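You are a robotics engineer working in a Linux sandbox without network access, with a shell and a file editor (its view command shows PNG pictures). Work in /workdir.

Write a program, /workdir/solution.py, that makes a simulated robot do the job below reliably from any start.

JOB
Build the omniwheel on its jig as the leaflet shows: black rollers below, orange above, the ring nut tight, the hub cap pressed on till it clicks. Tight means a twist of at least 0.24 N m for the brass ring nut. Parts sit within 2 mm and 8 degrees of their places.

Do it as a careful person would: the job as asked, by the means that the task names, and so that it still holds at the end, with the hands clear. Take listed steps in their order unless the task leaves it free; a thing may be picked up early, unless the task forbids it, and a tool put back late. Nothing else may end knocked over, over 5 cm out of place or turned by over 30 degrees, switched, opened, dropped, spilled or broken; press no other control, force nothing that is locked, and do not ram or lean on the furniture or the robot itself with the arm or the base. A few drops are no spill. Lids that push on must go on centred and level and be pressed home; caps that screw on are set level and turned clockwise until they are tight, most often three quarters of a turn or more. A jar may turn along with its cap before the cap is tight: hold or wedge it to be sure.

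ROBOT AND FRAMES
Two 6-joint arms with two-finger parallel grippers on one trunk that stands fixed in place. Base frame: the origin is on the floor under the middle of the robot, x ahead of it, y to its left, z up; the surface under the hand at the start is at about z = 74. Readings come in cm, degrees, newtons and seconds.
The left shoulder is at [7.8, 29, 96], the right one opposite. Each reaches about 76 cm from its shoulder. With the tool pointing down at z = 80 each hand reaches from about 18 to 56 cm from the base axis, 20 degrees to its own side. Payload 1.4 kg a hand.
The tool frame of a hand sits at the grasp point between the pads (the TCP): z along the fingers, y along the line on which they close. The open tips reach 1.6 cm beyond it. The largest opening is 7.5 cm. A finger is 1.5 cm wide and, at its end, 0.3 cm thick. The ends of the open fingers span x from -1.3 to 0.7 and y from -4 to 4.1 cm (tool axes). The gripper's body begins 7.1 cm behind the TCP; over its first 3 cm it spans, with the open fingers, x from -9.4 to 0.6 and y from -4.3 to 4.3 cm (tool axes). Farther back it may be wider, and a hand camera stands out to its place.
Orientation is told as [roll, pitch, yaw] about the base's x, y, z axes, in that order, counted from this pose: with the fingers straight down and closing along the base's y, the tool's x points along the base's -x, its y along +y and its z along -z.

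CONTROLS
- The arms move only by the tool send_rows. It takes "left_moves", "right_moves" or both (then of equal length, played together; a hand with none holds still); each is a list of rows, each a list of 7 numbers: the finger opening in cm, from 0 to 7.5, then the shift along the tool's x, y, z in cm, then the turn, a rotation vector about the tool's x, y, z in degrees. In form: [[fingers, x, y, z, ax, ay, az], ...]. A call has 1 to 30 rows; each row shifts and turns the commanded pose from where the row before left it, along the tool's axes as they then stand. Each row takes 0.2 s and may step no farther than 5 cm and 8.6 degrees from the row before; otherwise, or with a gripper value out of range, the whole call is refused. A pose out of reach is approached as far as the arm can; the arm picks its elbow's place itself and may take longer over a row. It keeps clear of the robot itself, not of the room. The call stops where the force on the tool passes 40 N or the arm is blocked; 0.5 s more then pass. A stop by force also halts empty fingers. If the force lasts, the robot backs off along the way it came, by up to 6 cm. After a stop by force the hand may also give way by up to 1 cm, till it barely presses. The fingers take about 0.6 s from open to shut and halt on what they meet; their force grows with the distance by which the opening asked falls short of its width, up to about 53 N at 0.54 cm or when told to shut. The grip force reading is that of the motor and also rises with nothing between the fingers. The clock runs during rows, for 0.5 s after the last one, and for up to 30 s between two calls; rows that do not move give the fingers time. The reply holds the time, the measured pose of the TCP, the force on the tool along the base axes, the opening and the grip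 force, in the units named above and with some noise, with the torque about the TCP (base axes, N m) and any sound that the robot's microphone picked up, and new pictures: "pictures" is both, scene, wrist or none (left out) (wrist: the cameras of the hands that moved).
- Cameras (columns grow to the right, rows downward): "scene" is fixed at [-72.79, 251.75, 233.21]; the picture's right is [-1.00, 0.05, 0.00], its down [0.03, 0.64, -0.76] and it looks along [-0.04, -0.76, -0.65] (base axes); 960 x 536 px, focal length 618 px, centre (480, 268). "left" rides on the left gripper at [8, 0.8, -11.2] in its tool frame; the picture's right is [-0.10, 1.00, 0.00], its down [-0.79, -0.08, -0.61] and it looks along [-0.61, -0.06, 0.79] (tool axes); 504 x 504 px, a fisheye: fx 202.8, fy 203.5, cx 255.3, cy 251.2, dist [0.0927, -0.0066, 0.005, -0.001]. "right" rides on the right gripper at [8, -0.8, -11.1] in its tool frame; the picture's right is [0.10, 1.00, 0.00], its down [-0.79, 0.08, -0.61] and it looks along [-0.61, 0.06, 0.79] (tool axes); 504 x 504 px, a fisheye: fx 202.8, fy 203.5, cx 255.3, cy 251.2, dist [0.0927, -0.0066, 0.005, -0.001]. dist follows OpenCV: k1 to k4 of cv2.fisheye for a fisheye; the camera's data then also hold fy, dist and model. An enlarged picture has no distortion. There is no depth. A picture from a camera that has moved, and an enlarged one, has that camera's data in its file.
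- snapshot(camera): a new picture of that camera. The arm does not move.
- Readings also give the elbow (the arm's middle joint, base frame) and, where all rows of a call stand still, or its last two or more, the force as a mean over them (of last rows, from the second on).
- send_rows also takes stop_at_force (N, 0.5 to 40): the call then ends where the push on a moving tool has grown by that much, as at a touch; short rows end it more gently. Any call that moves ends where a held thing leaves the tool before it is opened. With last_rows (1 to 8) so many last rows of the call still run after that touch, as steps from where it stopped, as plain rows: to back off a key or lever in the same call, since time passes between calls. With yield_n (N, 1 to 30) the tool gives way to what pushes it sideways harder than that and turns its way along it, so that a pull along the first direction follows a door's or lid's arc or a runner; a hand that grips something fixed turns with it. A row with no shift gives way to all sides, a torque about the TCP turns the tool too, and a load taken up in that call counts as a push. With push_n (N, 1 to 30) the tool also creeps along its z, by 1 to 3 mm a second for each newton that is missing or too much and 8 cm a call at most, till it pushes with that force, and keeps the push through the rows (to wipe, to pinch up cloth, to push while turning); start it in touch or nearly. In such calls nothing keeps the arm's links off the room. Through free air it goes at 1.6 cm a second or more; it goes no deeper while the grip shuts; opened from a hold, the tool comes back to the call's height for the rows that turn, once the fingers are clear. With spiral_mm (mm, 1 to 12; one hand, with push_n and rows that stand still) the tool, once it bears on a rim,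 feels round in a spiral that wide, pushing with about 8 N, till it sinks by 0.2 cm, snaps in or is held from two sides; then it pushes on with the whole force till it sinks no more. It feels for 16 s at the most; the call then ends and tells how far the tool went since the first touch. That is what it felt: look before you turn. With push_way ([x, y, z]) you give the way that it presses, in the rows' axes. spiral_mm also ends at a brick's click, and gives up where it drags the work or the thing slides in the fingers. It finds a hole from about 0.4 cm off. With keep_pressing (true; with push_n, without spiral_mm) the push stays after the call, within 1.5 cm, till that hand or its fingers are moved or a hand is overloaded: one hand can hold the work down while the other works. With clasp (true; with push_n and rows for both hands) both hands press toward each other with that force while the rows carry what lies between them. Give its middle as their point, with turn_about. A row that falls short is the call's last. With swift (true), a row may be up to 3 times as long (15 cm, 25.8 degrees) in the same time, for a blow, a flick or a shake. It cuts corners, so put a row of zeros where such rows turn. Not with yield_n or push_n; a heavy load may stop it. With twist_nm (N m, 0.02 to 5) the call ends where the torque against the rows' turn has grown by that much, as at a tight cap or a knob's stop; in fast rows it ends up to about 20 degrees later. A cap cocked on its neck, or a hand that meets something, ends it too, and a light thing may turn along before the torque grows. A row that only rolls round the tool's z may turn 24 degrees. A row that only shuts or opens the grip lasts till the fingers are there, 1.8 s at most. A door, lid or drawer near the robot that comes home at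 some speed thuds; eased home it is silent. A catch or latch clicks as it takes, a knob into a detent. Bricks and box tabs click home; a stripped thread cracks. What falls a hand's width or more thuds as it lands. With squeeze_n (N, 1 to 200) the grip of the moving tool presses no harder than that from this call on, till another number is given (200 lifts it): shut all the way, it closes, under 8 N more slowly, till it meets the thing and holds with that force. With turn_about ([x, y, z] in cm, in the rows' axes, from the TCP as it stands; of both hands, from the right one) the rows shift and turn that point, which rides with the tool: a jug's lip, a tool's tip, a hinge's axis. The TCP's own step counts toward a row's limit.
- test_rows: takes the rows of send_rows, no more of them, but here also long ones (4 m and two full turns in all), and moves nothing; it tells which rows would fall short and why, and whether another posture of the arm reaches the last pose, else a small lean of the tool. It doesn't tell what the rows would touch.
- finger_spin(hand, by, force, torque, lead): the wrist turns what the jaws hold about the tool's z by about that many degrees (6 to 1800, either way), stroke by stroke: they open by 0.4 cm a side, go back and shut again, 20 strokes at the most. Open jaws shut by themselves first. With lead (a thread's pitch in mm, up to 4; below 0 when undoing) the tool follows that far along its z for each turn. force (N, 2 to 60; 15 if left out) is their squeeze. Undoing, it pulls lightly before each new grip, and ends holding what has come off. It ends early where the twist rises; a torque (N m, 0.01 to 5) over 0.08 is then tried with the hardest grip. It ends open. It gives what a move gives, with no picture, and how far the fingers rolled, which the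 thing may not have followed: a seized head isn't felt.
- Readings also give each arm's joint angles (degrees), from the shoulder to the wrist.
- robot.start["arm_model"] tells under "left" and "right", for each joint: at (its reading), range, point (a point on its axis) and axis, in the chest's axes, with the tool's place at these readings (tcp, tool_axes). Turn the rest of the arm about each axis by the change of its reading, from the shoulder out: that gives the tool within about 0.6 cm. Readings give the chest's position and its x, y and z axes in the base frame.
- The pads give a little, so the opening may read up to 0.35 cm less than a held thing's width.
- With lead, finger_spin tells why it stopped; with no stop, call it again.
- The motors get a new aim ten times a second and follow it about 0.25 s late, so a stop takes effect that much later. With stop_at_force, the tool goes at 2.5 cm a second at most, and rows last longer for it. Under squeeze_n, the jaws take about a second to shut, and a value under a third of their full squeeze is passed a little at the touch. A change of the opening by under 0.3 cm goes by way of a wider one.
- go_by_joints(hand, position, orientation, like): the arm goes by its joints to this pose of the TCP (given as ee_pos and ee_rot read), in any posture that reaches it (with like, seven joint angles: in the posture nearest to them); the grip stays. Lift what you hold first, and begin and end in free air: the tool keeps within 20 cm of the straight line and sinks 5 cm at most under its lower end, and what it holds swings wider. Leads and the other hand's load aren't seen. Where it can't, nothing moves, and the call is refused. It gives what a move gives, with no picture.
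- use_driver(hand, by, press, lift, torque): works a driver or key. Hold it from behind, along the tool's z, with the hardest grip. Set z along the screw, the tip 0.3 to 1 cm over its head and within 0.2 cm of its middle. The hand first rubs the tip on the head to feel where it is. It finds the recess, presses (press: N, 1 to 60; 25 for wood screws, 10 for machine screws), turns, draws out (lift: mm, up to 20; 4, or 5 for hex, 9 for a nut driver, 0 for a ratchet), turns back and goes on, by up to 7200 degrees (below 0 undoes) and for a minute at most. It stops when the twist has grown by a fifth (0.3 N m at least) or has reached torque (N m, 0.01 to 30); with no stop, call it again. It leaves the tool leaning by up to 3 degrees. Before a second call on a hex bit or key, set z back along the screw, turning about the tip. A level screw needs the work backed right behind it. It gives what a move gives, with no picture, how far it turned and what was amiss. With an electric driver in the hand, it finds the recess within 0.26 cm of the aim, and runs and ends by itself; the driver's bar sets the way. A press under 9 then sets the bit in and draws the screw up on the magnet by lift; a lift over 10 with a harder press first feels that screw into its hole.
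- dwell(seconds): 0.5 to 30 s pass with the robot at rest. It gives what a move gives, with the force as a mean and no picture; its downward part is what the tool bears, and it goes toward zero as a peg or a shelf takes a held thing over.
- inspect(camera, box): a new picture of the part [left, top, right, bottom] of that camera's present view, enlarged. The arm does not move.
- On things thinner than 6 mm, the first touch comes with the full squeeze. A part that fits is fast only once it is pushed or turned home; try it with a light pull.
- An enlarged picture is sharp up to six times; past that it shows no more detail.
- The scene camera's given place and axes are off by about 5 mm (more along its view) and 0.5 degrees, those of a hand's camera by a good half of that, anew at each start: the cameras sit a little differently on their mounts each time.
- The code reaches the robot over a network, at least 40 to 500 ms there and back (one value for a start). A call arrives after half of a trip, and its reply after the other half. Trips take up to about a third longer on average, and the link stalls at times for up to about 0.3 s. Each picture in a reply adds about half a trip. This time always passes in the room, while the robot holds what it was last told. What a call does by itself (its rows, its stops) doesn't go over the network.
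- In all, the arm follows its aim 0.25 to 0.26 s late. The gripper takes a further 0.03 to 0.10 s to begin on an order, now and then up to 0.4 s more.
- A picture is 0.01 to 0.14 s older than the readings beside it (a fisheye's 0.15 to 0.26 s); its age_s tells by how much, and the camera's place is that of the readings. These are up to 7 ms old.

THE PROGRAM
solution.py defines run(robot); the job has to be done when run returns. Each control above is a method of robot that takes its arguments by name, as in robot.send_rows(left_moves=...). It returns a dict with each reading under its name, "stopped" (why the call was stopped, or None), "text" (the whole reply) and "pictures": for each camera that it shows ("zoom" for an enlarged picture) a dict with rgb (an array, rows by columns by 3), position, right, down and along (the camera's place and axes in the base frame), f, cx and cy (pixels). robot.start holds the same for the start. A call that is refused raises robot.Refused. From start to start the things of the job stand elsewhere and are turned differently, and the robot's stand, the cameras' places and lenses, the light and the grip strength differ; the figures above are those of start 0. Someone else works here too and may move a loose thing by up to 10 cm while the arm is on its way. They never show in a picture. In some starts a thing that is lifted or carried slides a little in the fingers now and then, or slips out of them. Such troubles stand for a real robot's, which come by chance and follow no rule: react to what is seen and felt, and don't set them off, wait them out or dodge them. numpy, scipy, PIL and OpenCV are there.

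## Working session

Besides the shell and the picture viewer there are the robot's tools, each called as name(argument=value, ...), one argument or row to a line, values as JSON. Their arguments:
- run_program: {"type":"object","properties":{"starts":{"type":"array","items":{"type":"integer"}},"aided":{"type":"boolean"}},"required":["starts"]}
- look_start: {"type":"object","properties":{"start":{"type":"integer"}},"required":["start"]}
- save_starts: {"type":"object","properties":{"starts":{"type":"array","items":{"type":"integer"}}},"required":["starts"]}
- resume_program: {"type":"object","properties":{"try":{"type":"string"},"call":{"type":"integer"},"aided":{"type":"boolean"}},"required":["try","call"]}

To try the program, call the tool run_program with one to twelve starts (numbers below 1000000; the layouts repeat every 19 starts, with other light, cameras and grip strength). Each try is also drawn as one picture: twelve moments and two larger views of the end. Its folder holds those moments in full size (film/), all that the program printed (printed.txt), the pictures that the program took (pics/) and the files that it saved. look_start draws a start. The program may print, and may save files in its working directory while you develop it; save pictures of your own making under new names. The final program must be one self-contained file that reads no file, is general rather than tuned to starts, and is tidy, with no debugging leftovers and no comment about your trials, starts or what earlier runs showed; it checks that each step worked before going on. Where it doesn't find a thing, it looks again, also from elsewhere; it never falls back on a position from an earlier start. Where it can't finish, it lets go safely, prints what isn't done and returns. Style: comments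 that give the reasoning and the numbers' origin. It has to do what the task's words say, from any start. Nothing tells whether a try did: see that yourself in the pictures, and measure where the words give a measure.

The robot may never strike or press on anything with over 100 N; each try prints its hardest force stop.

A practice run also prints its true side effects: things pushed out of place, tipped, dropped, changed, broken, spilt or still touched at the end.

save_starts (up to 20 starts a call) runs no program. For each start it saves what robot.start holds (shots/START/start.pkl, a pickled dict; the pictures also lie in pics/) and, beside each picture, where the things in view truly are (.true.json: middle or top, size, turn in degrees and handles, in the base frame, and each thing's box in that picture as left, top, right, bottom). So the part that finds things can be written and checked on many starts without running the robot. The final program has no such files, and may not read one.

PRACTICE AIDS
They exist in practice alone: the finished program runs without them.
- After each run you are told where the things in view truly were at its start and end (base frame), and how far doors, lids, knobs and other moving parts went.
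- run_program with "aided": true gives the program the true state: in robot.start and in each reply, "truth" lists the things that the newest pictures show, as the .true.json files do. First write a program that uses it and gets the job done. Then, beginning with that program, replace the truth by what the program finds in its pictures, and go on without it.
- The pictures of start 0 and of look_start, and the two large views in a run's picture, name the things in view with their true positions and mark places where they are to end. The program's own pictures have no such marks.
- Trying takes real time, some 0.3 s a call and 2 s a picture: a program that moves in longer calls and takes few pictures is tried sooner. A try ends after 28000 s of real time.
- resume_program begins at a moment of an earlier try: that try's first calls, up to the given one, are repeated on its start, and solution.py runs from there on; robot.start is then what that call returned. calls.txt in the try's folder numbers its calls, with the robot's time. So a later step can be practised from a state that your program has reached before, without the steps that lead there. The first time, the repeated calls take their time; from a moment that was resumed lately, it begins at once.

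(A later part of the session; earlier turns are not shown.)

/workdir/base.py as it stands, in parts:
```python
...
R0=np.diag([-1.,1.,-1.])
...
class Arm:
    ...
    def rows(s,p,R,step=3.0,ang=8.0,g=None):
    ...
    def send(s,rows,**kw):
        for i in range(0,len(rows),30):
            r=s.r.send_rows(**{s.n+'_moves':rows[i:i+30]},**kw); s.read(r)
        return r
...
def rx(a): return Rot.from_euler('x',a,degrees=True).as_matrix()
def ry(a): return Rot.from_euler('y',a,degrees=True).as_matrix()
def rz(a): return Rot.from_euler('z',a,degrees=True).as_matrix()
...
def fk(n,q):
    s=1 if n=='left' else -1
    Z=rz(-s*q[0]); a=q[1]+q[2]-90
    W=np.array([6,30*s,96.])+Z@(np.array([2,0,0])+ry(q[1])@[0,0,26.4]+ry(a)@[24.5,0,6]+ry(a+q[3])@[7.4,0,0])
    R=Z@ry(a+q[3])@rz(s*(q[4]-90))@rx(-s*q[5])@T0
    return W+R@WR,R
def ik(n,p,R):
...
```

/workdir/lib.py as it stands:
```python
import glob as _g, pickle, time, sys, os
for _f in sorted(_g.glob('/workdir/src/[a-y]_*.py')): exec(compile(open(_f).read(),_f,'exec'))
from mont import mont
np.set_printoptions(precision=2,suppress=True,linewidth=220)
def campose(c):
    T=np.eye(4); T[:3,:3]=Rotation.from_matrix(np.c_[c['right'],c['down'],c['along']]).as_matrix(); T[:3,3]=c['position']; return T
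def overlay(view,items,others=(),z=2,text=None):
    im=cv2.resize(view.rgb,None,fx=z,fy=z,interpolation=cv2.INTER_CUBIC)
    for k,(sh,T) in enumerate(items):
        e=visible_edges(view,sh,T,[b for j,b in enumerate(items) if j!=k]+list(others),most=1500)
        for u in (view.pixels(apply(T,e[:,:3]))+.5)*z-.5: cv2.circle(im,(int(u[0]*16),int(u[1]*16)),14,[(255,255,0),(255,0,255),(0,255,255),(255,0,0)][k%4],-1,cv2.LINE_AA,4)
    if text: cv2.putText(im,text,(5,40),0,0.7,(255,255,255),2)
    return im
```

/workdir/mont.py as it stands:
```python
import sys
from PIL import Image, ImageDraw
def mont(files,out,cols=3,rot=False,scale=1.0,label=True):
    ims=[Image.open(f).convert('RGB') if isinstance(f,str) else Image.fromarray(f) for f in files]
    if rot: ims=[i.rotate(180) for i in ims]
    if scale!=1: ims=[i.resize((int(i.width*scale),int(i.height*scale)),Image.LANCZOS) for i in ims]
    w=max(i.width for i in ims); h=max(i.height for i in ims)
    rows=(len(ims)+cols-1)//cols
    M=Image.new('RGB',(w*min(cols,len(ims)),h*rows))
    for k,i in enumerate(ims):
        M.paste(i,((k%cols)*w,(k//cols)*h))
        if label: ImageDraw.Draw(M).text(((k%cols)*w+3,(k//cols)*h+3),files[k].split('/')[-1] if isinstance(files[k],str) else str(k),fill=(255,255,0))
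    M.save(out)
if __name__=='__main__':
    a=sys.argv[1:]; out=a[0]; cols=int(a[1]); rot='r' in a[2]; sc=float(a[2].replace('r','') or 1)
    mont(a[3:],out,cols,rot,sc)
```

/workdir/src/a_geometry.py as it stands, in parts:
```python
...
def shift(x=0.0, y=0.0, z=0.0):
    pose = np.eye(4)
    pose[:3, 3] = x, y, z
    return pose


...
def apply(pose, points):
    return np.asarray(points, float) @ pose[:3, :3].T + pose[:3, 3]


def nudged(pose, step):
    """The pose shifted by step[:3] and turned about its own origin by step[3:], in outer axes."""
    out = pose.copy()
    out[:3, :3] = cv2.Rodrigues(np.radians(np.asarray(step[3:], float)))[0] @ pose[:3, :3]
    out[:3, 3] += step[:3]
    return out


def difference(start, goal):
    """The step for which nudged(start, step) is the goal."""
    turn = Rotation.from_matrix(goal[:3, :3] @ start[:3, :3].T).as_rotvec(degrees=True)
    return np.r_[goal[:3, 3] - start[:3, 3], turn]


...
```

```bash
cd /workdir; cat > t4.py <<'EOF'
from lib import *
from scipy.optimize import least_squares
D=pickle.load(open('my/cal0.pkl','rb'))
def chain(s,q):
    F=[shift(6,30*s,96)@rz(-s*q[0])]
    for M in (shift(2)@ry(q[1]),shift(z=26.4)@ry(q[2]-90),shift(24.5,0,6)@ry(q[3]),shift(7.4)@rz(s*(q[4]-90)),rx(-s*q[5]),ry(90)@shift(4.4,0,16.63)): F.append(F[-1]@M)
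    return F
def torques(s,q):
    F=chain(s,q); ax=[-s*F[0][:3,2],F[1][:3,1],F[2][:3,1],F[3][:3,1],s*F[4][:3,2],-s*F[5][:3,0]]
    M=[(1,1.3,[0,0,13]),(2,.9,[12,0,5]),(3,.45,[5,0,5]),(4,.35,[2,0,0]),(5,.7,[8,0,-.7])]
    return np.array([sum(np.cross(apply(F[k],c)-F[j][:3,3],[0,0,-m*.0981])@ax[j] for k,m,c in M if k>=j) for j in range(6)])
for hand,s in (('left',1),('right',-1)):
    E=[d for d in D if d['hand']==hand]
    print('fk-pos',np.array([d['R'].T@(chain(s,d['q'])[-1][:3,3]-d['p']) for d in E]).T)
    Xs=[inv(chain(s,d['q'])[-1])@d['cam'] for d in E]; dd=np.array([difference(Xs[0],X) for X in Xs]); X0=nudged(Xs[0],dd.mean(0)); print('cam',X0[:3,3],dd.std(0))
    for d in E: d['tau']=torques(s,d['q']); d['fix']=d['cam']@inv(chain(s,d['q'])[-1]@X0)
    print('tau',np.array([d['tau'] for d in E]).mean(0),np.array([d['tau'] for d in E]).std(0))
    def res(x,use):
        x=x*use; out=[]
        J=nudged(shift(48.2,9.8,74)@rz(1),x[:6]); X=nudged(X0,x[6:12])
        for d in E:
            T=d['fix']@chain(s,d['q']+x[12:18]+x[18:24]*d['tau'])[-1]@X@d['obj']
            out.append(difference(J,T))
        return np.array(out)
    for nm,use in [('off',[1,1,0,0,0,1]+[1]*6+[0,1,1,1,1,1]+[0]*6),('off+base',[1]*12+[0,1,1,1,1,1]+[0]*6),('off+flex',[1,1,0,0,0,1]+[1]*6+[0,1,1,1,1,1]+[0,1,1,1,1,0]),('all',[1]*12+[0,1,1,1,1,1]+[0,1,1,1,1,1])]:
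        use=np.array(use)
        r=least_squares(lambda x:np.r_[(res(x,use)/[.03,.03,.03,.12,.12,.12]).ravel(),x/np.r_[[3]*6,[.3]*6,[3]*6,[1]*6]],np.zeros(24))
        print(hand,nm,r.x[:6],'X',r.x[6:12],'off',r.x[12:18],'flex',r.x[18:],'\n   rms',res(r.x,use).std(0))
    print(res(r.x,use))
EOF
python3 t4.py
```

```text
fk-pos [[ 0.   -0.03 -0.02 -0.02 -0.04 -0.02 -0.03  0.05  0.02 -0.01 -0.01 -0.02 -0.01 -0.01 -0.01  0.05  0.04 -0.04 -0.01 -0.03  0.04 -0.03  0.05  0.01]
 [ 0.02  0.01 -0.04  0.02  0.   -0.01 -0.01 -0.03 -0.03  0.01  0.01  0.02 -0.02  0.04  0.01 -0.03  0.01  0.03 -0.02  0.02 -0.    0.01  0.02 -0.  ]
 [-0.   -0.   -0.01  0.01 -0.03  0.    0.01  0.01 -0.01 -0.04 -0.01  0.04  0.03 -0.   -0.02  0.02  0.   -0.02 -0.03  0.01 -0.06  0.02  0.01  0.03]]
cam [  8.02   0.8  -11.15] [0.02 0.02 0.03 0.05 0.03 0.04]
tau [ 0.    8.43  5.34  0.65 -0.02 -0.  ] [0.   1.77 0.13 0.23 0.19 0.01]
left off [-0.09  0.29 -0.   -0.   -0.   -1.24] X [0.04 0.02 0.   0.25 0.54 0.02] off [-0.   -0.47  0.6  -0.39  0.22 -2.27] flex [0. 0. 0. 0. 0. 0.] 
   rms [0.08 0.09 0.07 0.24 0.25 0.16]
left off+base [-0.24  0.29 -0.5   0.07  0.57 -1.09] X [ 0.02  0.04 -0.04  0.24  0.61  0.01] off [ 0.    0.27  0.58 -0.59  0.13 -2.07] flex [0. 0. 0. 0. 0. 0.] 
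   rms [0.08 0.08 0.06 0.22 0.25 0.15]
left off+flex [-0.    0.25 -0.   -0.   -0.   -1.18] X [0.07 0.03 0.1  0.24 0.55 0.02] off [-0.   -0.52  0.66 -0.4   0.23 -2.21] flex [-0.    0.02 -0.09  0.53 -0.13  0.  ] 
   rms [0.07 0.09 0.06 0.24 0.22 0.16]
left all [-0.42  0.38 -1.39  0.42  1.37 -1.05] X [0.06 0.05 0.3  0.25 0.55 0.01] off [-0.    1.19 -0.02 -0.63  0.12 -2.01] flex [-0.    0.01  0.03  0.58  1.39 -0.2 ] 
   rms [0.07 0.08 0.06 0.23 0.19 0.12]
[[ 0.23 -0.06  0.05 -0.17 -0.1  -0.28]
 [-0.04 -0.07  0.03 -0.02 -0.13  0.1 ]
 [ 0.   -0.03  0.01 -0.12 -0.11 -0.14]
 [ 0.03  0.02  0.   -0.12 -0.07  0.12]
 [-0.1  -0.09  0.05 -0.33  0.34 -0.13]
 [-0.   -0.01 -0.05  0.1  -0.02  0.12]
 [-0.08  0.08  0.05  0.01  0.24  0.07]
 [-0.1  -0.14  0.08  0.24  0.08 -0.15]
 [-0.03  0.   -0.1   0.1  -0.17  0.02]
 [-0.02  0.14  0.04  0.11 -0.09  0.04]
 [-0.05 -0.06  0.    0.14  0.2  -0.08]
 [ 0.02 -0.03 -0.04 -0.02 -0.14 -0.14]
 [ 0.01  0.1   0.04  0.36  0.25  0.11]
 [ 0.06 -0.06 -0.02 -0.2  -0.25 -0.1 ]
 [ 0.02  0.11  0.08  0.29  0.05  0.19]
 [-0.07  0.01  0.03  0.34  0.1   0.17]
 [-0.04  0.11  0.03 -0.02 -0.12 -0.05]
 [-0.04 -0.   -0.03  0.09  0.07  0.06]
 [-0.01 -0.01 -0.07  0.16 -0.02  0.03]
 [ 0.04 -0.02  0.04 -0.08 -0.15  0.02]
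 [ 0.06  0.08  0.03 -0.17 -0.24  0.13]
 [-0.09 -0.18 -0.13 -0.74  0.5  -0.06]
 [ 0.06 -0.04 -0.01 -0.01 -0.13 -0.14]
 [ 0.14  0.15 -0.12  0.04 -0.08  0.08]]
fk-pos [[-0.01 -0.05  0.01  0.   -0.03 -0.02  0.02  0.02 -0.06  0.03  0.02  0.01 -0.02 -0.   -0.    0.02]
 [ 0.04 -0.01 -0.    0.02  0.05 -0.02  0.01 -0.02  0.01 -0.03 -0.02  0.03 -0.03 -0.02  0.02  0.  ]
 [ 0.01  0.01 -0.    0.01  0.01 -0.03  0.03 -0.    0.03  0.05  0.01 -0.03  0.03  0.02  0.01 -0.02]]
cam [  8.08  -0.8  -11.12] [0.03 0.05 0.03 0.05 0.02 0.05]
tau [ 0.   10.31  5.6   0.81 -0.01 -0.01] [0.   0.87 0.11 0.15 0.2  0.01]
right off [-2.39  0.35 -0.   -0.    0.   -0.52] X [ 0.09 -0.06  0.11 -0.11 -0.11 -0.01] off [ 0.    0.41  0.17  5.02  0.02 -2.31] flex [0. 0. 0. 0. 0. 0.] 
   rms [0.11 0.1  0.09 0.28 0.2  0.2 ]
right off+base [-2.19  0.73  0.44  1.12 -0.39 -0.93] X [ 0.19 -0.13  0.39 -0.13 -0.23  0.01] off [ 0.   -0.52  0.62  4.58 -0.24 -1.75] flex [0. 0. 0. 0. 0. 0.] 
   rms [0.11 0.1  0.07 0.18 0.2  0.18]
right off+flex [-2.47  0.26  0.    0.    0.   -0.59] X [ 0.18 -0.08  0.45 -0.12 -0.31 -0.01] off [ 0.   -0.93  2.92  4.64  0.03 -2.26] flex [-0.    0.08 -0.5   1.22  1.15  0.  ] 
   rms [0.1  0.1  0.07 0.23 0.19 0.14]
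right all [-2.47  0.45 -0.61  0.27  0.45 -0.96] X [ 0.2  -0.11  0.62 -0.1  -0.3   0.  ] off [ 0.   -0.    1.    4.37 -0.23 -1.76] flex [ 0.    0.05 -0.15  1.    1.47  0.22] 
   rms [0.11 0.1  0.06 0.2  0.17 0.12]
[[-0.15  0.19 -0.04  0.05  0.01  0.13]
 [-0.15  0.06  0.01 -0.06  0.27 -0.1 ]
 [-0.02 -0.06 -0.02 -0.4  -0.22 -0.27]
 [-0.05  0.06 -0.07  0.15  0.04  0.15]
 [ 0.08 -0.04  0.01  0.21  0.07 -0.07]
 [-0.11  0.16  0.07 -0.17  0.31  0.2 ]
 [ 0.08  0.05 -0.13 -0.1  -0.09 -0.07]
 [-0.12  0.14  0.05 -0.12 -0.13  0.1 ]
 [ 0.16 -0.16  0.07 -0.11 -0.03  0.05]
 [-0.06 -0.04  0.04 -0.17 -0.17 -0.18]
 [ 0.13 -0.09 -0.03  0.3  -0.12  0.04]
 [ 0.13 -0.08 -0.08  0.46  0.04  0.07]
 [ 0.05 -0.01  0.02 -0.09 -0.31  0.  ]
 [ 0.1  -0.09 -0.05 -0.02 -0.04 -0.09]
 [-0.11 -0.02  0.04  0.04  0.11 -0.02]
 [ 0.03 -0.08  0.12  0.02  0.26  0.05]]
```

```bash
cd /workdir; cat >> t4.py <<'EOF'
    print('tool err')
    J=shift(48.05,9.85,74)
    for d in E: print(difference(d['cam']@inv(X0),J@inv(d['obj'])@inv(nudged(X0,r.x[6:12]*[0,0,0,1,1,1]))),d['q'])
    use=np.array([0,0,0,0,0,0]+[1]*6+[1,1,1,1,1,1]+[0,1,1,1,1,0]); x0=np.zeros(24); x0[:6]=[-.15,.05,0,0,0,-1]
    r=least_squares(lambda x:np.r_[(res(x*use+x0,1)/[.03,.03,.03,.12,.12,.12]).ravel(),x/np.r_[[3]*6,[.3]*6,[3]*6,[1]*6]],np.zeros(24))
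    print('FIXED',r.x[6:12],r.x[12:18],r.x[18:],np.sqrt((res(r.x*use+x0,1)**2).mean(0)))
EOF
python3 t4.py | sed -n '/tool err/,/FIXED/p'
```

```text
tool err
[-0.25 -0.02 -0.    0.65 -0.8  -1.54] [ 20.   31.   70.9  64.6  80.1 -20.8]
[ 0.    0.08  0.03  1.09 -0.79 -1.57] [ 19.7  15.4 113.7  18.7  77.9 -15.2]
[-0.19  0.03  0.01  1.59  0.09 -1.46] [ 41.   11.  116.2  26.7 120.1  60.6]
[ 0.   -0.13  0.11  1.03 -1.09 -1.46] [ 13.    4.6 121.8  23.1  66.1 -53. ]
[-0.32 -0.06 -0.05  0.93 -0.95 -1.67] [17.6 23.2 85.8 55.1 86.8 52.3]
[-0.34 -0.08  0.05  0.54 -0.54 -1.93] [17.5 14.4 99.  50.1 88.3 90.5]
[-0.06 -0.07 -0.06  0.23 -1.39 -1.86] [ 13.7  46.9  49.6  76.6  72.  -14.1]
[ 0.1   0.08 -0.01  0.45 -1.25 -1.46] [ 19.2  20.3 101.8  36.9  71.  -60.7]
[-0.25 -0.07  0.12  0.62 -0.02 -1.87] [ 27.4  20.8  94.8  50.1 102.9  92.2]
[ 0.06 -0.2  -0.08  0.22 -1.54 -1.52] [  3.5  35.   76.8  61.5  53.3 -52.8]
[-0.1   0.13  0.02  0.46 -0.92 -1.76] [23.6 30.9 76.  57.9 86.5 -3.9]
[-0.19  0.06  0.08  1.47  0.02 -1.49] [ 40.5   8.7 114.4  30.5 116.8  50.8]
[-0.08  0.01  0.02  0.18 -0.91 -2.  ] [ 28.2  42.9  63.3  61.9  90.2 -18.9]
[-0.18  0.03  0.08  1.59  0.37 -1.47] [ 47.   18.9 104.   39.9 127.1  62. ]
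[-0.   -0.04  0.04  0.7  -0.65 -1.99] [ 34.1  26.9  95.   36.4  96.3 -33.4]
[-0.05  0.21  0.    1.43 -0.57 -1.61] [ 38.   -0.2 134.4   5.2 108.7  10.5]
[ 0.08 -0.25 -0.    0.55 -1.53 -1.2 ] [ -1.4  22.2 100.8  44.4  47.  -64.7]
[-0.23  0.03  0.07  0.36 -0.29 -1.95] [ 26.7  42.5  62.1  67.8 101.8  56.8]
[-0.19  0.08  0.12  0.34 -0.2  -1.92] [ 31.4  44.1  49.6  79.6 103.6  45.2]
[-0.18  0.07  0.03  1.28  0.17 -1.71] [ 40.4  23.3  96.2  41.9 118.4  46. ]
[ 0.1  -0.33  0.05  0.41 -0.51 -2.06] [ 30.1  41.7  56.3  77.   87.2 -72.2]
[ 0.07 -0.18  0.17  0.94 -1.24 -1.87] [ 31.5  48.5  57.1  71.3  87.1 -68.3]
[-0.13  0.08  0.1   1.72  0.01 -1.37] [ 53.1   8.3 117.6  30.6 129.1  39.3]
[-0.34 -0.07  0.1   1.71 -0.16 -1.59] [ 43.5  -5.7 132.5  19.7 119.1  63.7]
FIXED [ 0.09 -0.02  0.09  0.06  0.52  0.02] [ 0.29 -0.57  0.9  -0.4   0.23 -1.8 ] [ 0.    0.02 -0.13  0.55 -0.11  0.  ] [0.08 0.08 0.06 0.28 0.22 0.16]
tool err
[ 0.56 -1.3  -1.06 -3.27  3.7   1.04] [ 25.7  31.   89.1  28.7  57.8 -17.9]
[ 1.11 -2.35 -1.16 -5.77  2.98  1.54] [ 60.4  50.3  47.4  72.  124.9  98.7]
[ 0.67 -1.95 -1.54 -4.65  3.91  1.86] [42.6 32.5 91.2 21.4 96.2 41.2]
[ 0.58 -1.85 -1.34 -5.22  3.68  1.5 ] [ 47.4  33.3  80.7  43.6 106.4  98.4]
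[ 0.57 -1.3  -1.31 -4.2   3.53  1.35] [ 32.9  17.3 105.5  20.   69.7 -30.3]
[ 0.5  -1.85 -1.09 -3.69  3.28  1.31] [ 35.4  50.   49.6  57.4  72.4 -19.3]
[ 0.12 -1.49 -0.96 -3.62  4.02  1.66] [32.5 44.  67.2 47.  79.6 62.5]
[ 0.5  -1.73 -1.09 -3.73  3.89  1.41] [33.4 32.  74.5 46.7 76.5 12.1]
[ 0.37 -0.85 -1.   -2.71  3.49  1.12] [ 25.5  43.2  68.2  50.7  49.9 -74.1]
[ 1.07 -2.35 -1.19 -5.61  3.6   1.77] [ 55.   43.5  68.4  45.2 119.6  54.8]
[ 0.48 -1.88 -1.09 -5.4   3.76  1.61] [ 49.1  43.3  56.5  61.4 107.1  72.7]
[ 0.26 -1.48 -1.13 -5.15  3.68  1.6 ] [44.9 35.3 65.7 60.2 99.3 96.1]
[ 1.22 -2.32 -1.33 -6.11  3.29  1.56] [ 57.6  27.9  95.4  23.6 119.1  38.5]
[ 0.56 -1.91 -1.03 -4.8   3.53  1.73] [44.3 32.9 69.1 51.1 93.  15.9]
[ 1.39 -2.4  -1.07 -6.28  2.88  1.44] [ 63.   44.2  64.8  52.8 129.6  60.2]
[ 0.53 -1.55 -1.15 -4.05  3.25  1.49] [ 37.6  35.8  67.8  52.1  75.4 -42.2]
FIXED [-0.13 -0.15  0.47 -0.48  0.23  0.  ] [-1.69  4.01  2.4   4.84  0.09 -3.39] [ 0.   -0.09 -1.28  2.67 -0.85  0.  ] [0.14 0.1  0.1  0.54 0.34 0.29]
```

```bash
cd /workdir; cat base.py > solution.py; cat >> solution.py <<'EOF'
SURVEY=[(35,18,8,-15,33),(52,5,25,-30,35),(68,8,40,-20,40),(68,34,38,5,40),(44,36,15,10,34)]
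def spose(s,x,y,pitch,yaw,d):
    R=rz(s*yaw)@ry(-pitch)@R0
    return np.array([x,s*y,74])-R@np.array([8,0,d-11.1]),R
def run(robot):
    A={n:Arm(robot,n) for n in ['left','right']}
    out=[]
    def jgo(n,p,R,**kw):
        a=A[n]; q0=ik(n,a.cp,a.cR); q1=ik(n,p,R); rows=[]
        m=int(np.ceil(np.abs(q1-q0).max()/7))
        for k in range(1,m+1): rows+=a.rows(*fk(n,q0+(q1-q0)*k/m),step=4.9,ang=8.5)
        rows+=[[7.5,0,0,0,0,0,0]]*2
        return a.send(rows,**kw)
    jgo('right',np.array([22,-42,98.]),rz(-35)@ry(-10)@R0)
    for n,s in (('left',1),('right',-1)):
        a=A[n]
        for i,S in enumerate(SURVEY):
            r=jgo(n,*spose(s,*S),pictures='wrist')
            out.append(dict(r['pictures'][n],name='s%d'%i,hand=n,p=a.p,R=a.R,q=a.q,gap=a.gap,truth=r.get('truth')))
        jgo(n,np.array([20,s*32,83.]),rz(0)@ry(12)@R0)
        r=robot.inspect(camera=n,box=[140,140,370,370])
        out.append(dict(r['pictures']['zoom'],name='fing',hand=n,p=a.p,R=a.R,q=a.q,gap=a.gap,truth=r.get('truth')))
        if s>0: jgo(n,np.array([22,42,98.]),rz(35)@ry(-10)@R0)
    pickle.dump(out,open('out.pkl','wb'))
EOF
python3 -c "
from solution import *
np.set_printoptions(precision=1,suppress=True)
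for S in SURVEY: p,R=spose(1,*S); print(p,ik('left',p,R))
print(ik('left',[20,32,83],ry(12)@R0),ik('left',[22,42,98],rz(35)@ry(-10)@R0))
"
```

```text
[39.7 16.7 96.8] [21.1 22.3 79.7 70.1 90.9  6.1]
[49.5  6.4 99. ] [28.3 40.  49.  66.  89.3 -1.5]
[ 56.3  12.3 101.3] [19.3 33.1 60.6 46.3 89.6 -0.5]
[ 56.6  33.  101.7] [-3.1 28.1 66.4 47.5 91.1  1.5]
[45.8 36.3 98.2] [-9.  25.1 72.6 67.3 90.3  0.9]
[ -5.3   5.4 139.8  46.8  91.1  -5.1] [-36.7 -15.5 117.   68.5  89.7  -1.7]
```

run_program(
  starts=[19,20,21,22,23,24,25,26,27,28],
  aided=true,
)

```text
start 19: the program ran to its end; ended at 37 s after 16 calls; force stops 0; side effects: none; picture: runs/007_start19/film.png
truly, at the start (base frame, cm): wheel hub middle [60.4, 8.2, 78.2], turned -154.0 degrees; grey lower disc middle [74.6, 32.0, 74.6], turned -1.0 degrees; white middle disc middle [60.3, 24.7, 75.1], turned 103.0 degrees; blue top disc middle [60.0, -1.3, 75.3], turned -87.0 degrees; black barrel roller middle [35.8, 6.2, 75.0], turned 169.0 degrees; black barrel roller middle [59.1, 36.0, 75.0], turned -117.0 degrees; black barrel roller middle [52.9, 11.5, 75.8], turned -1.0 degrees; black barrel roller middle [58.8, 15.4, 75.0], turned 119.0 degrees; black barrel roller middle [46.3, -0.6, 75.0], turned -13.0 degrees; black barrel roller middle [57.5, 41.9, 75.0], turned -35.0 degrees; orange barrel roller middle [70.1, -1.9, 75.0], turned -172.0 degrees; orange barrel roller middle [51.3, -28.9, 75.0], turned 74.0 degrees; orange barrel roller middle [57.0, -17.2, 75.0], turned -19.0 degrees; orange barrel roller middle [33.8, -14.8, 75.0], turned -138.0 degrees; orange barrel roller middle [59.0, -27.6, 75.0], turned 57.0 degrees; orange barrel roller middle [38.8, 10.9,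 75.0], turned -120.0 degrees
truly, at the end (base frame, cm): wheel hub middle [60.4, 8.2, 78.2], turned -154.0 degrees; grey lower disc middle [74.6, 32.0, 74.6], turned -1.0 degrees; white middle disc middle [60.3, 24.7, 75.1], turned 103.0 degrees; blue top disc middle [60.0, -1.3, 75.3], turned -87.0 degrees; black barrel roller middle [35.8, 6.2, 75.0], turned 169.0 degrees; black barrel roller middle [59.1, 36.0, 75.0], turned -117.0 degrees; black barrel roller middle [52.9, 11.5, 75.8], turned -1.0 degrees; black barrel roller middle [58.8, 15.4, 75.0], turned 119.0 degrees; black barrel roller middle [46.3, -0.6, 75.0], turned -13.0 degrees; black barrel roller middle [57.5, 41.9, 75.0], turned -35.0 degrees; orange barrel roller middle [70.1, -1.9, 75.0], turned -172.0 degrees; orange barrel roller middle [51.3, -28.9, 75.0], turned 74.0 degrees; orange barrel roller middle [57.0, -17.2, 75.0], turned -19.0 degrees; orange barrel roller middle [59.0, -27.6, 75.0], turned 57.0 degrees; orange barrel roller middle [38.8, 10.9, 75.0], turned -120.0 degrees; brass ring nut middle [50.1, -19.3, 74.4], turned -64.0 degrees

start 20: the program ran to its end; ended at 37 s after 16 calls; force stops 0; side effects: none; picture: runs/007_start20/film.png
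truly, at the start (base frame, cm): wheel hub middle [68.7, -32.5, 78.2], turned 33.0 degrees; grey lower disc middle [60.9, 26.9, 74.6], turned -89.0 degrees; white middle disc middle [62.2, 0.1, 75.1], turned -145.0 degrees; blue top disc middle [61.8, -18.6, 75.3], turned -88.0 degrees; black barrel roller middle [47.5, -1.0, 75.8], turned -17.0 degrees; black barrel roller middle [65.2, 11.4, 75.0], turned 173.0 degrees; black barrel roller middle [37.8, 10.0, 75.0], turned -14.0 degrees; black barrel roller middle [25.8, 18.0, 75.0], turned -79.0 degrees; black barrel roller middle [31.4, 7.0, 75.0], turned 13.0 degrees; black barrel roller middle [36.3, 15.1, 75.0], turned 135.0 degrees; orange barrel roller middle [34.4, -40.8, 75.0], turned -42.0 degrees; orange barrel roller middle [58.1, -29.2, 75.0], turned -43.0 degrees; orange barrel roller middle [65.7, -44.2, 75.0], turned 81.0 degrees; orange barrel roller middle [33.0, -10.7, 75.0], turned -72.0 degrees; orange barrel roller middle [46.6, -13.9, 75.0], turned -176.0 degrees; orange barrel roller middle [70.4, -20.6, 75.0], turned -102.0 degrees
truly, at the end (base frame, cm): wheel hub middle [68.7, -32.5, 78.2], turned 33.0 degrees; grey lower disc middle [60.9, 26.9, 74.6], turned -89.0 degrees; white middle disc middle [62.2, 0.1, 75.1], turned -145.0 degrees; blue top disc middle [61.8, -18.6, 75.3], turned -88.0 degrees; black barrel roller middle [47.5, -1.0, 75.8], turned -17.0 degrees; black barrel roller middle [65.2, 11.4, 75.0], turned 173.0 degrees; black barrel roller middle [37.8, 10.0, 75.0], turned -14.0 degrees; black barrel roller middle [25.8, 18.0, 75.0], turned -79.0 degrees; black barrel roller middle [31.4, 7.0, 75.0], turned 13.0 degrees; black barrel roller middle [36.3, 15.1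, 75.0], turned 135.0 degrees; orange barrel roller middle [34.4, -40.8, 75.0], turned -42.0 degrees; orange barrel roller middle [58.1, -29.2, 75.0], turned -43.0 degrees; orange barrel roller middle [65.7, -44.2, 75.0], turned 81.0 degrees; orange barrel roller middle [33.0, -10.7, 75.0], turned -72.0 degrees; orange barrel roller middle [46.6, -13.9, 75.0], turned -176.0 degrees; orange barrel roller middle [70.4, -20.6, 75.0], turned -102.0 degrees

start 21: the program ran to its end; ended at 32 s after 16 calls; force stops 0; side effects: none; picture: runs/007_start21/film.png
truly, at the start (base frame, cm): wheel hub middle [57.5, 32.5, 78.2], turned 17.0 degrees; grey lower disc middle [72.9, 36.1, 74.6], turned -141.0 degrees; white middle disc middle [61.1, 18.4, 75.1], turned 6.0 degrees; blue top disc middle [35.6, 0.4, 75.3], turned 39.0 degrees; black barrel roller middle [32.0, 11.0, 75.0], turned -56.0 degrees; black barrel roller middle [52.1, 7.3, 75.8], turned -111.0 degrees; black barrel roller middle [36.2, 27.6, 75.0], turned -134.0 degrees; black barrel roller middle [59.2, 4.8, 75.0], turned 26.0 degrees; black barrel roller middle [67.2, -1.3, 75.0], turned 144.0 degrees; black barrel roller middle [30.6, 21.4, 75.0], turned 136.0 degrees; orange barrel roller middle [56.6, -20.1, 75.0], turned 110.0 degrees; orange barrel roller middle [57.0, -3.3, 75.0], turned -61.0 degrees; orange barrel roller middle [39.4, -22.5, 75.0], turned 125.0 degrees; orange barrel roller middle [50.9, -12.7, 75.8], turned -8.0 degrees; orange barrel roller middle [47.2, 9.1, 75.8], turned 134.0 degrees; orange barrel roller middle [25.3, -7.8, 75.0], turned -128.0 degrees
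truly, at the end (base frame, cm): wheel hub middle [57.5, 32.5, 78.2], turned 17.0 degrees; grey lower disc middle [72.9, 36.1, 74.6], turned -141.0 degrees; white middle disc middle [61.1, 18.4, 75.1], turned 6.0 degrees; blue top disc middle [35.6, 0.4, 75.3], turned 39.0 degrees; black barrel roller middle [32.0, 11.0, 75.0], turned -56.0 degrees; black barrel roller middle [52.1, 7.3, 75.8], turned -111.0 degrees; black barrel roller middle [36.2, 27.6, 75.0], turned -134.0 degrees; black barrel roller middle [59.2, 4.8, 75.0], turned 26.0 degrees; black barrel roller middle [67.2, -1.3, 75.0], turned 144.0 degrees; black barrel roller middle [30.6, 21.4, 75.0], turned 136.0 degrees; orange barrel roller middle [56.6, -20.1, 75.0], turned 110.0 degrees; orange barrel roller middle [57.0, -3.3, 75.0], turned -61.0 degrees; orange barrel roller middle [39.4, -22.5, 75.0], turned 125.0 degrees; orange barrel roller middle [50.9, -12.7, 75.8], turned -8.0 degrees; orange barrel roller middle [47.2, 9.1, 75.8], turned 134.0 degrees; orange barrel roller middle [25.3, -7.8, 75.0], turned -128.0 degrees

start 22: the program ran to its end; ended at 35 s after 16 calls; force stops 0; side effects: none; picture: runs/007_start22/film.png
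truly, at the start (base frame, cm): wheel hub middle [61.0, 13.0, 78.2], turned -123.0 degrees; grey lower disc middle [69.4, 39.4, 74.6], turned 130.0 degrees; white middle disc middle [61.0, 22.8, 75.1], turned -98.0 degrees; blue top disc middle [37.5, -25.2, 75.3], turned 18.0 degrees; black barrel roller middle [48.7, 5.2, 75.8], turned 129.0 degrees; black barrel roller middle [40.9, 27.5, 75.4], turned -37.0 degrees; black barrel roller middle [52.4, 9.9, 75.8], turned -154.0 degrees; black barrel roller middle [29.7, 30.8, 75.0], turned -28.0 degrees; black barrel roller middle [41.2, 33.1, 75.1], turned -177.0 degrees; black barrel roller middle [63.1, 2.4, 75.0], turned 100.0 degrees; orange barrel roller middle [67.3, 9.5, 75.0], turned 68.0 degrees; orange barrel roller middle [57.7, 3.6, 75.0], turned 15.0 degrees; orange barrel roller middle [35.9, 7.9, 75.0], turned 116.0 degrees; orange barrel roller middle [66.3, -3.8, 75.0], turned -28.0 degrees; orange barrel roller middle [36.6, -15.4, 75.0], turned -121.0 degrees; orange barrel roller middle [39.8, -2.7, 75.0], turned 149.0 degrees
truly, at the end (base frame, cm): wheel hub middle [61.0, 13.0, 78.2], turned -123.0 degrees; grey lower disc middle [69.4, 39.4, 74.6], turned 130.0 degrees; white middle disc middle [61.0, 22.8, 75.1], turned -98.0 degrees; blue top disc middle [37.5, -25.2, 75.3], turned 18.0 degrees; black barrel roller middle [48.7, 5.2, 75.8], turned 129.0 degrees; black barrel roller middle [40.9, 27.5, 75.4], turned -37.0 degrees; black barrel roller middle [52.4, 9.9, 75.8], turned -154.0 degrees; black barrel roller middle [29.7, 30.8, 75.0], turned -28.0 degrees; black barrel roller middle [41.2, 33.1, 75.1], turned -177.0 degrees; black barrel roller middle [63.1, 2.4, 75.0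], turned 100.0 degrees; orange barrel roller middle [67.3, 9.5, 75.0], turned 68.0 degrees; orange barrel roller middle [57.7, 3.6, 75.0], turned 15.0 degrees; orange barrel roller middle [35.9, 7.9, 75.0], turned 116.0 degrees; orange barrel roller middle [66.3, -3.8, 75.0], turned -28.0 degrees; orange barrel roller middle [39.8, -2.7, 75.0], turned 149.0 degrees; brass ring nut middle [59.6, -26.1, 74.4], turned 39.0 degrees

start 23: the program ran to its end; ended at 32 s after 16 calls; force stops 0; side effects: none; picture: runs/007_start23/film.png
truly, at the start (base frame, cm): wheel hub middle [63.7, -18.9, 78.2], turned -167.0 degrees; grey lower disc middle [69.9, 31.8, 74.6], turned -137.0 degrees; white middle disc middle [62.9, 14.6, 75.1], turned -83.0 degrees; blue top disc middle [64.3, -4.7, 75.3], turned -98.0 degrees; black barrel roller middle [37.0, 24.1, 75.0], turned 28.0 degrees; black barrel roller middle [56.1, 4.2, 75.0], turned -118.0 degrees; black barrel roller middle [36.8, 7.9, 75.0], turned -77.0 degrees; black barrel roller middle [45.1, 20.0, 75.4], turned -83.0 degrees; black barrel roller middle [39.1, 14.3, 75.0], turned -56.0 degrees; black barrel roller middle [39.3, -1.9, 75.0], turned 83.0 degrees; orange barrel roller middle [33.0, -4.4, 75.0], turned -1.0 degrees; orange barrel roller middle [57.6, -26.7, 75.0], turned 15.0 degrees; orange barrel roller middle [32.0, -22.8, 75.0], turned 126.0 degrees; orange barrel roller middle [44.7, -3.3, 75.8], turned 61.0 degrees; orange barrel roller middle [53.2, -32.0, 75.0], turned -17.0 degrees; orange barrel roller middle [39.9, -8.8, 75.0], turned -31.0 degrees
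truly, at the end (base frame, cm): wheel hub middle [63.7, -18.9, 78.2], turned -167.0 degrees; grey lower disc middle [69.9, 31.8, 74.6], turned -137.0 degrees; white middle disc middle [62.9, 14.6, 75.1], turned -83.0 degrees; blue top disc middle [64.3, -4.7, 75.3], turned -98.0 degrees; black barrel roller middle [37.0, 24.1, 75.0], turned 28.0 degrees; black barrel roller middle [56.1, 4.2, 75.0], turned -118.0 degrees; black barrel roller middle [36.8, 7.9, 75.0], turned -77.0 degrees; black barrel roller middle [45.1, 20.0, 75.4], turned -83.0 degrees; black barrel roller middle [39.1, 14.3, 75.0], turned -56.0 degrees; black barrel roller middle [39.3, -1.9, 75.0], turned 83.0 degrees; orange barrel roller middle [33.0, -4.4, 75.0], turned -1.0 degrees; orange barrel roller middle [57.6, -26.7, 75.0], turned 15.0 degrees; orange barrel roller middle [32.0, -22.8, 75.0], turned 126.0 degrees; orange barrel roller middle [44.7, -3.3, 75.8], turned 61.0 degrees; orange barrel roller middle [39.9, -8.8, 75.0], turned -31.0 degrees; red hub cap middle [57.6, -17.5, 74.6], turned 176.0 degrees

start 24: the program ran to its end; ended at 33 s after 16 calls; force stops 0; side effects: none; picture: runs/007_start24/film.png
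truly, at the start (base frame, cm): wheel hub middle [60.3, -17.8, 78.2], turned -55.0 degrees; grey lower disc middle [60.6, 43.5, 74.6], turned -123.0 degrees; white middle disc middle [60.1, 23.9, 75.1], turned -88.0 degrees; blue top disc middle [62.1, -2.2, 75.3], turned -91.0 degrees; black barrel roller middle [39.9, 6.6, 75.0], turned 76.0 degrees; black barrel roller middle [38.5, 17.4, 75.0], turned -94.0 degrees; black barrel roller middle [57.6, 12.0, 75.0], turned -99.0 degrees; black barrel roller middle [48.8, 14.5, 75.8], turned -45.0 degrees; black barrel roller middle [49.0, -0.6, 75.1], turned 76.0 degrees; orange barrel roller middle [51.8, 7.5, 75.8], turned 129.0 degrees; orange barrel roller middle [67.4, -21.6, 75.0], turned -117.0 degrees; orange barrel roller middle [37.5, 1.2, 75.0], turned -85.0 degrees; orange barrel roller middle [44.1, -25.5, 75.0], turned -70.0 degrees; orange barrel roller middle [38.0, -7.4, 75.0], turned -107.0 degrees; orange barrel roller middle [63.8, 5.8, 75.0], turned -8.0 degrees; brass ring nut middle [32.0, -15.9, 74.4], turned 124.0 degrees
truly, at the end (base frame, cm): wheel hub middle [60.3, -17.8, 78.2], turned -55.0 degrees; grey lower disc middle [60.6, 43.5, 74.6], turned -123.0 degrees; white middle disc middle [60.1, 23.9, 75.1], turned -88.0 degrees; blue top disc middle [62.1, -2.2, 75.3], turned -91.0 degrees; black barrel roller middle [39.9, 6.6, 75.0], turned 76.0 degrees; black barrel roller middle [38.5, 17.4, 75.0], turned -94.0 degrees; black barrel roller middle [57.6, 12.0, 75.0], turned -99.0 degrees; black barrel roller middle [73.6, 32.4, 75.0], turned -16.0 degrees; black barrel roller middle [48.8, 14.5, 75.8], turned -45.0 degrees; black barrel roller middle [49.0, -0.6, 75.1],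 turned 76.0 degrees; orange barrel roller middle [51.8, 7.5, 75.8], turned 129.0 degrees; orange barrel roller middle [67.4, -21.6, 75.0], turned -117.0 degrees; orange barrel roller middle [37.5, 1.2, 75.0], turned -85.0 degrees; orange barrel roller middle [44.1, -25.5, 75.0], turned -70.0 degrees; orange barrel roller middle [38.0, -7.4, 75.0], turned -107.0 degrees; orange barrel roller middle [63.8, 5.8, 75.0], turned -8.0 degrees

start 25: the program ran to its end; ended at 36 s after 16 calls; force stops 0; side effects: none; picture: runs/007_start25/film.png
truly, at the start (base frame, cm): wheel hub middle [54.7, -33.8, 78.2], turned 177.0 degrees; grey lower disc middle [67.7, 21.4, 74.6], turned 89.0 degrees; white middle disc middle [64.0, 6.1, 75.1], turned -83.0 degrees; blue top disc middle [59.3, -14.4, 75.3], turned -59.0 degrees; black barrel roller middle [39.6, -9.7, 75.0], turned -122.0 degrees; black barrel roller middle [52.4, -3.5, 75.8], turned 151.0 degrees; black barrel roller middle [69.5, -6.3, 75.0], turned 71.0 degrees; black barrel roller middle [36.4, -0.9, 75.0], turned 144.0 degrees; black barrel roller middle [48.6, -9.8, 75.8], turned -50.0 degrees; black barrel roller middle [27.4, 13.0, 75.0], turned -152.0 degrees; orange barrel roller middle [42.8, 5.0, 75.0], turned -74.0 degrees; orange barrel roller middle [40.1, -15.0, 75.0], turned -17.0 degrees; orange barrel roller middle [61.6, -29.3, 75.0], turned -168.0 degrees; orange barrel roller middle [27.5, 0.4, 75.0], turned 90.0 degrees; orange barrel roller middle [34.7, -23.8, 75.0], turned -149.0 degrees; orange barrel roller middle [58.5, -24.7, 75.0], turned -15.0 degrees
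truly, at the end (base frame, cm): wheel hub middle [54.7, -33.8, 78.2], turned 177.0 degrees; grey lower disc middle [67.7, 21.4, 74.6], turned 89.0 degrees; white middle disc middle [64.0, 6.1, 75.1], turned -83.0 degrees; blue top disc middle [59.3, -14.4, 75.3], turned -59.0 degrees; black barrel roller middle [39.6, -9.7, 75.0], turned -122.0 degrees; black barrel roller middle [52.4, -3.5, 75.8], turned 151.0 degrees; black barrel roller middle [69.5, -6.3, 75.0], turned 71.0 degrees; black barrel roller middle [36.4, -0.9, 75.0], turned 144.0 degrees; black barrel roller middle [48.6, -9.8, 75.8], turned -50.0 degrees; black barrel roller middle [27.4, 13.0, 75.0], turned -152.0 degrees; orange barrel roller middle [42.8, 5.0, 75.0], turned -74.0 degrees; orange barrel roller middle [40.1, -15.0, 75.0], turned -17.0 degrees; orange barrel roller middle [61.6, -29.3, 75.0], turned -168.0 degrees; orange barrel roller middle [27.5, 0.4, 75.0], turned 90.0 degrees; orange barrel roller middle [34.7, -23.8, 75.0], turned -149.0 degrees; orange barrel roller middle [58.5, -24.7, 75.0], turned -15.0 degrees

start 26: the program ran to its end; ended at 35 s after 16 calls; force stops 0; side effects: none; picture: runs/007_start26/film.png
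truly, at the start (base frame, cm): wheel hub middle [38.5, 22.1, 78.2], turned 79.0 degrees; grey lower disc middle [74.8, 28.8, 74.6], turned 168.0 degrees; white middle disc middle [61.5, 16.5, 75.1], turned -90.0 degrees; blue top disc middle [65.9, -9.1, 75.3], turned 103.0 degrees; black barrel roller middle [55.9, 25.8, 75.0], turned 136.0 degrees; black barrel roller middle [63.0, 1.3, 75.0], turned -29.0 degrees; black barrel roller middle [36.7, 29.5, 75.0], turned 41.0 degrees; black barrel roller middle [61.5, 27.3, 75.0], turned 161.0 degrees; black barrel roller middle [63.8, 5.9, 75.0], turned 16.0 degrees; black barrel roller middle [41.1, -4.4, 75.0], turned 1.0 degrees; orange barrel roller middle [51.4, -34.7, 75.0], turned 163.0 degrees; orange barrel roller middle [33.7, -8.2, 75.0], turned 161.0 degrees; orange barrel roller middle [53.1, 12.0, 75.0], turned -26.0 degrees; orange barrel roller middle [43.7, 13.0, 75.0], turned -174.0 degrees; orange barrel roller middle [36.8, 9.8, 75.0], turned 136.0 degrees; orange barrel roller middle [56.9, -20.7, 75.0], turned 44.0 degrees
truly, at the end (base frame, cm): wheel hub middle [38.5, 22.1, 78.2], turned 79.0 degrees; grey lower disc middle [74.8, 28.8, 74.6], turned 168.0 degrees; white middle disc middle [61.5, 16.5, 75.1], turned -90.0 degrees; blue top disc middle [65.9, -9.1, 75.3], turned 103.0 degrees; black barrel roller middle [55.9, 25.8, 75.0], turned 136.0 degrees; black barrel roller middle [63.0, 1.3, 75.0], turned -29.0 degrees; black barrel roller middle [36.7, 29.5, 75.0], turned 41.0 degrees; black barrel roller middle [61.5, 27.3, 75.0], turned 161.0 degrees; black barrel roller middle [63.8, 5.9, 75.0], turned 16.0 degrees; black barrel roller middle [41.1, -4.4, 75.0], turned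 1.0 degrees; orange barrel roller middle [33.7, -8.2, 75.0], turned 161.0 degrees; orange barrel roller middle [53.1, 12.0, 75.0], turned -26.0 degrees; orange barrel roller middle [43.7, 13.0, 75.0], turned -174.0 degrees; orange barrel roller middle [36.8, 9.8, 75.0], turned 136.0 degrees; orange barrel roller middle [56.9, -20.7, 75.0], turned 44.0 degrees; brass ring nut middle [59.9, -23.6, 74.4], turned -178.0 degrees

start 27: the program ran to its end; ended at 32 s after 16 calls; force stops 0; side effects: none; picture: runs/007_start27/film.png
truly, at the start (base frame, cm): wheel hub middle [57.1, 8.7, 78.2], turned -46.0 degrees; grey lower disc middle [67.4, 36.3, 74.6], turned 2.0 degrees; white middle disc middle [67.5, 13.3, 75.1], turned -102.0 degrees; blue top disc middle [64.2, -2.4, 75.3], turned 145.0 degrees; black barrel roller middle [38.2, 17.9, 75.0], turned -59.0 degrees; black barrel roller middle [41.7, 37.7, 75.0], turned -11.0 degrees; black barrel roller middle [53.8, -4.6, 75.0], turned -29.0 degrees; black barrel roller middle [47.2, 9.6, 75.8], turned 82.0 degrees; black barrel roller middle [31.5, 28.8, 75.0], turned 53.0 degrees; black barrel roller middle [37.8, 3.6, 75.0], turned 95.0 degrees; orange barrel roller middle [43.5, -3.3, 75.0], turned -131.0 degrees; orange barrel roller middle [57.7, -36.9, 75.0], turned -95.0 degrees; orange barrel roller middle [35.3, -5.9, 75.0], turned 18.0 degrees; orange barrel roller middle [33.6, -18.3, 75.0], turned 158.0 degrees; orange barrel roller middle [30.3, 7.5, 75.0], turned 39.0 degrees; orange barrel roller middle [34.8, -24.1, 75.0], turned -83.0 degrees
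truly, at the end (base frame, cm): wheel hub middle [57.1, 8.7, 78.2], turned -46.0 degrees; grey lower disc middle [67.4, 36.3, 74.6], turned 2.0 degrees; white middle disc middle [67.5, 13.3, 75.1], turned -102.0 degrees; blue top disc middle [64.2, -2.4, 75.3], turned 145.0 degrees; black barrel roller middle [38.2, 17.9, 75.0], turned -59.0 degrees; black barrel roller middle [41.7, 37.7, 75.0], turned -11.0 degrees; black barrel roller middle [53.8, -4.6, 75.0], turned -29.0 degrees; black barrel roller middle [47.2, 9.6, 75.8], turned 82.0 degrees; black barrel roller middle [31.5, 28.8, 75.0], turned 53.0 degrees; black barrel roller middle [37.8, 3.6, 75.0], turned 95.0 degrees; orange barrel roller middle [43.5, -3.3, 75.0], turned -131.0 degrees; orange barrel roller middle [35.3, -5.9, 75.0], turned 18.0 degrees; orange barrel roller middle [30.3, 7.5, 75.0], turned 39.0 degrees; orange barrel roller middle [34.8, -24.1, 75.0], turned -83.0 degrees; red hub cap middle [29.8, -8.8, 74.6], turned -72.0 degrees; orange ball middle [49.0, 39.0, 76.5], turned -90.0 degrees

start 28: the program ran to its end; ended at 32 s after 16 calls; force stops 0; side effects: none; picture: runs/007_start28/film.png
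truly, at the start (base frame, cm): wheel hub middle [37.7, 11.8, 78.2], turned -112.0 degrees; grey lower disc middle [66.5, 34.3, 74.6], turned 90.0 degrees; white middle disc middle [58.7, 22.6, 75.1], turned 3.0 degrees; blue top disc middle [59.5, 2.8, 75.3], turned -113.0 degrees; black barrel roller middle [68.4, 26.2, 75.0], turned 49.0 degrees; black barrel roller middle [61.8, 13.3, 75.0], turned -73.0 degrees; black barrel roller middle [57.5, 38.0, 75.0], turned -137.0 degrees; black barrel roller middle [69.5, 5.9, 75.0], turned 142.0 degrees; black barrel roller middle [35.2, 3.5, 75.0], turned -157.0 degrees; black barrel roller middle [28.7, 24.5, 75.0], turned 104.0 degrees; orange barrel roller middle [31.9, 13.2, 75.0], turned 81.0 degrees; orange barrel roller middle [51.5, -22.7, 75.0], turned -145.0 degrees; orange barrel roller middle [70.6, 17.5, 75.0], turned 79.0 degrees; orange barrel roller middle [62.1, -9.0, 75.0], turned 120.0 degrees; orange barrel roller middle [37.9, -2.7, 75.0], turned -154.0 degrees; brass ring nut middle [42.0, 2.7, 74.4], turned -91.0 degrees
truly, at the end (base frame, cm): wheel hub middle [37.7, 11.8, 78.2], turned -112.0 degrees; grey lower disc middle [66.5, 34.3, 74.6], turned 90.0 degrees; white middle disc middle [58.7, 22.6, 75.1], turned 3.0 degrees; blue top disc middle [59.5, 2.8, 75.3], turned -113.0 degrees; black barrel roller middle [68.4, 26.2, 75.0], turned 49.0 degrees; black barrel roller middle [61.8, 13.3, 75.0], turned -73.0 degrees; black barrel roller middle [57.5, 38.0, 75.0], turned -137.0 degrees; black barrel roller middle [69.5, 5.9, 75.0], turned 142.0 degrees; black barrel roller middle [35.2, 3.5, 75.0], turned -157.0 degrees; black barrel roller middle [28.7, 24.5, 75.0], turned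 104.0 degrees; orange barrel roller middle [31.9, 13.2, 75.0], turned 81.0 degrees; orange barrel roller middle [51.5, -22.7, 75.0], turned -145.0 degrees; orange barrel roller middle [74.1, -17.4, 75.0], turned 132.0 degrees; orange barrel roller middle [70.6, 17.5, 75.0], turned 79.0 degrees; orange barrel roller middle [62.1, -9.0, 75.0], turned 120.0 degrees; orange barrel roller middle [37.9, -2.7, 75.0], turned -154.0 degrees
```

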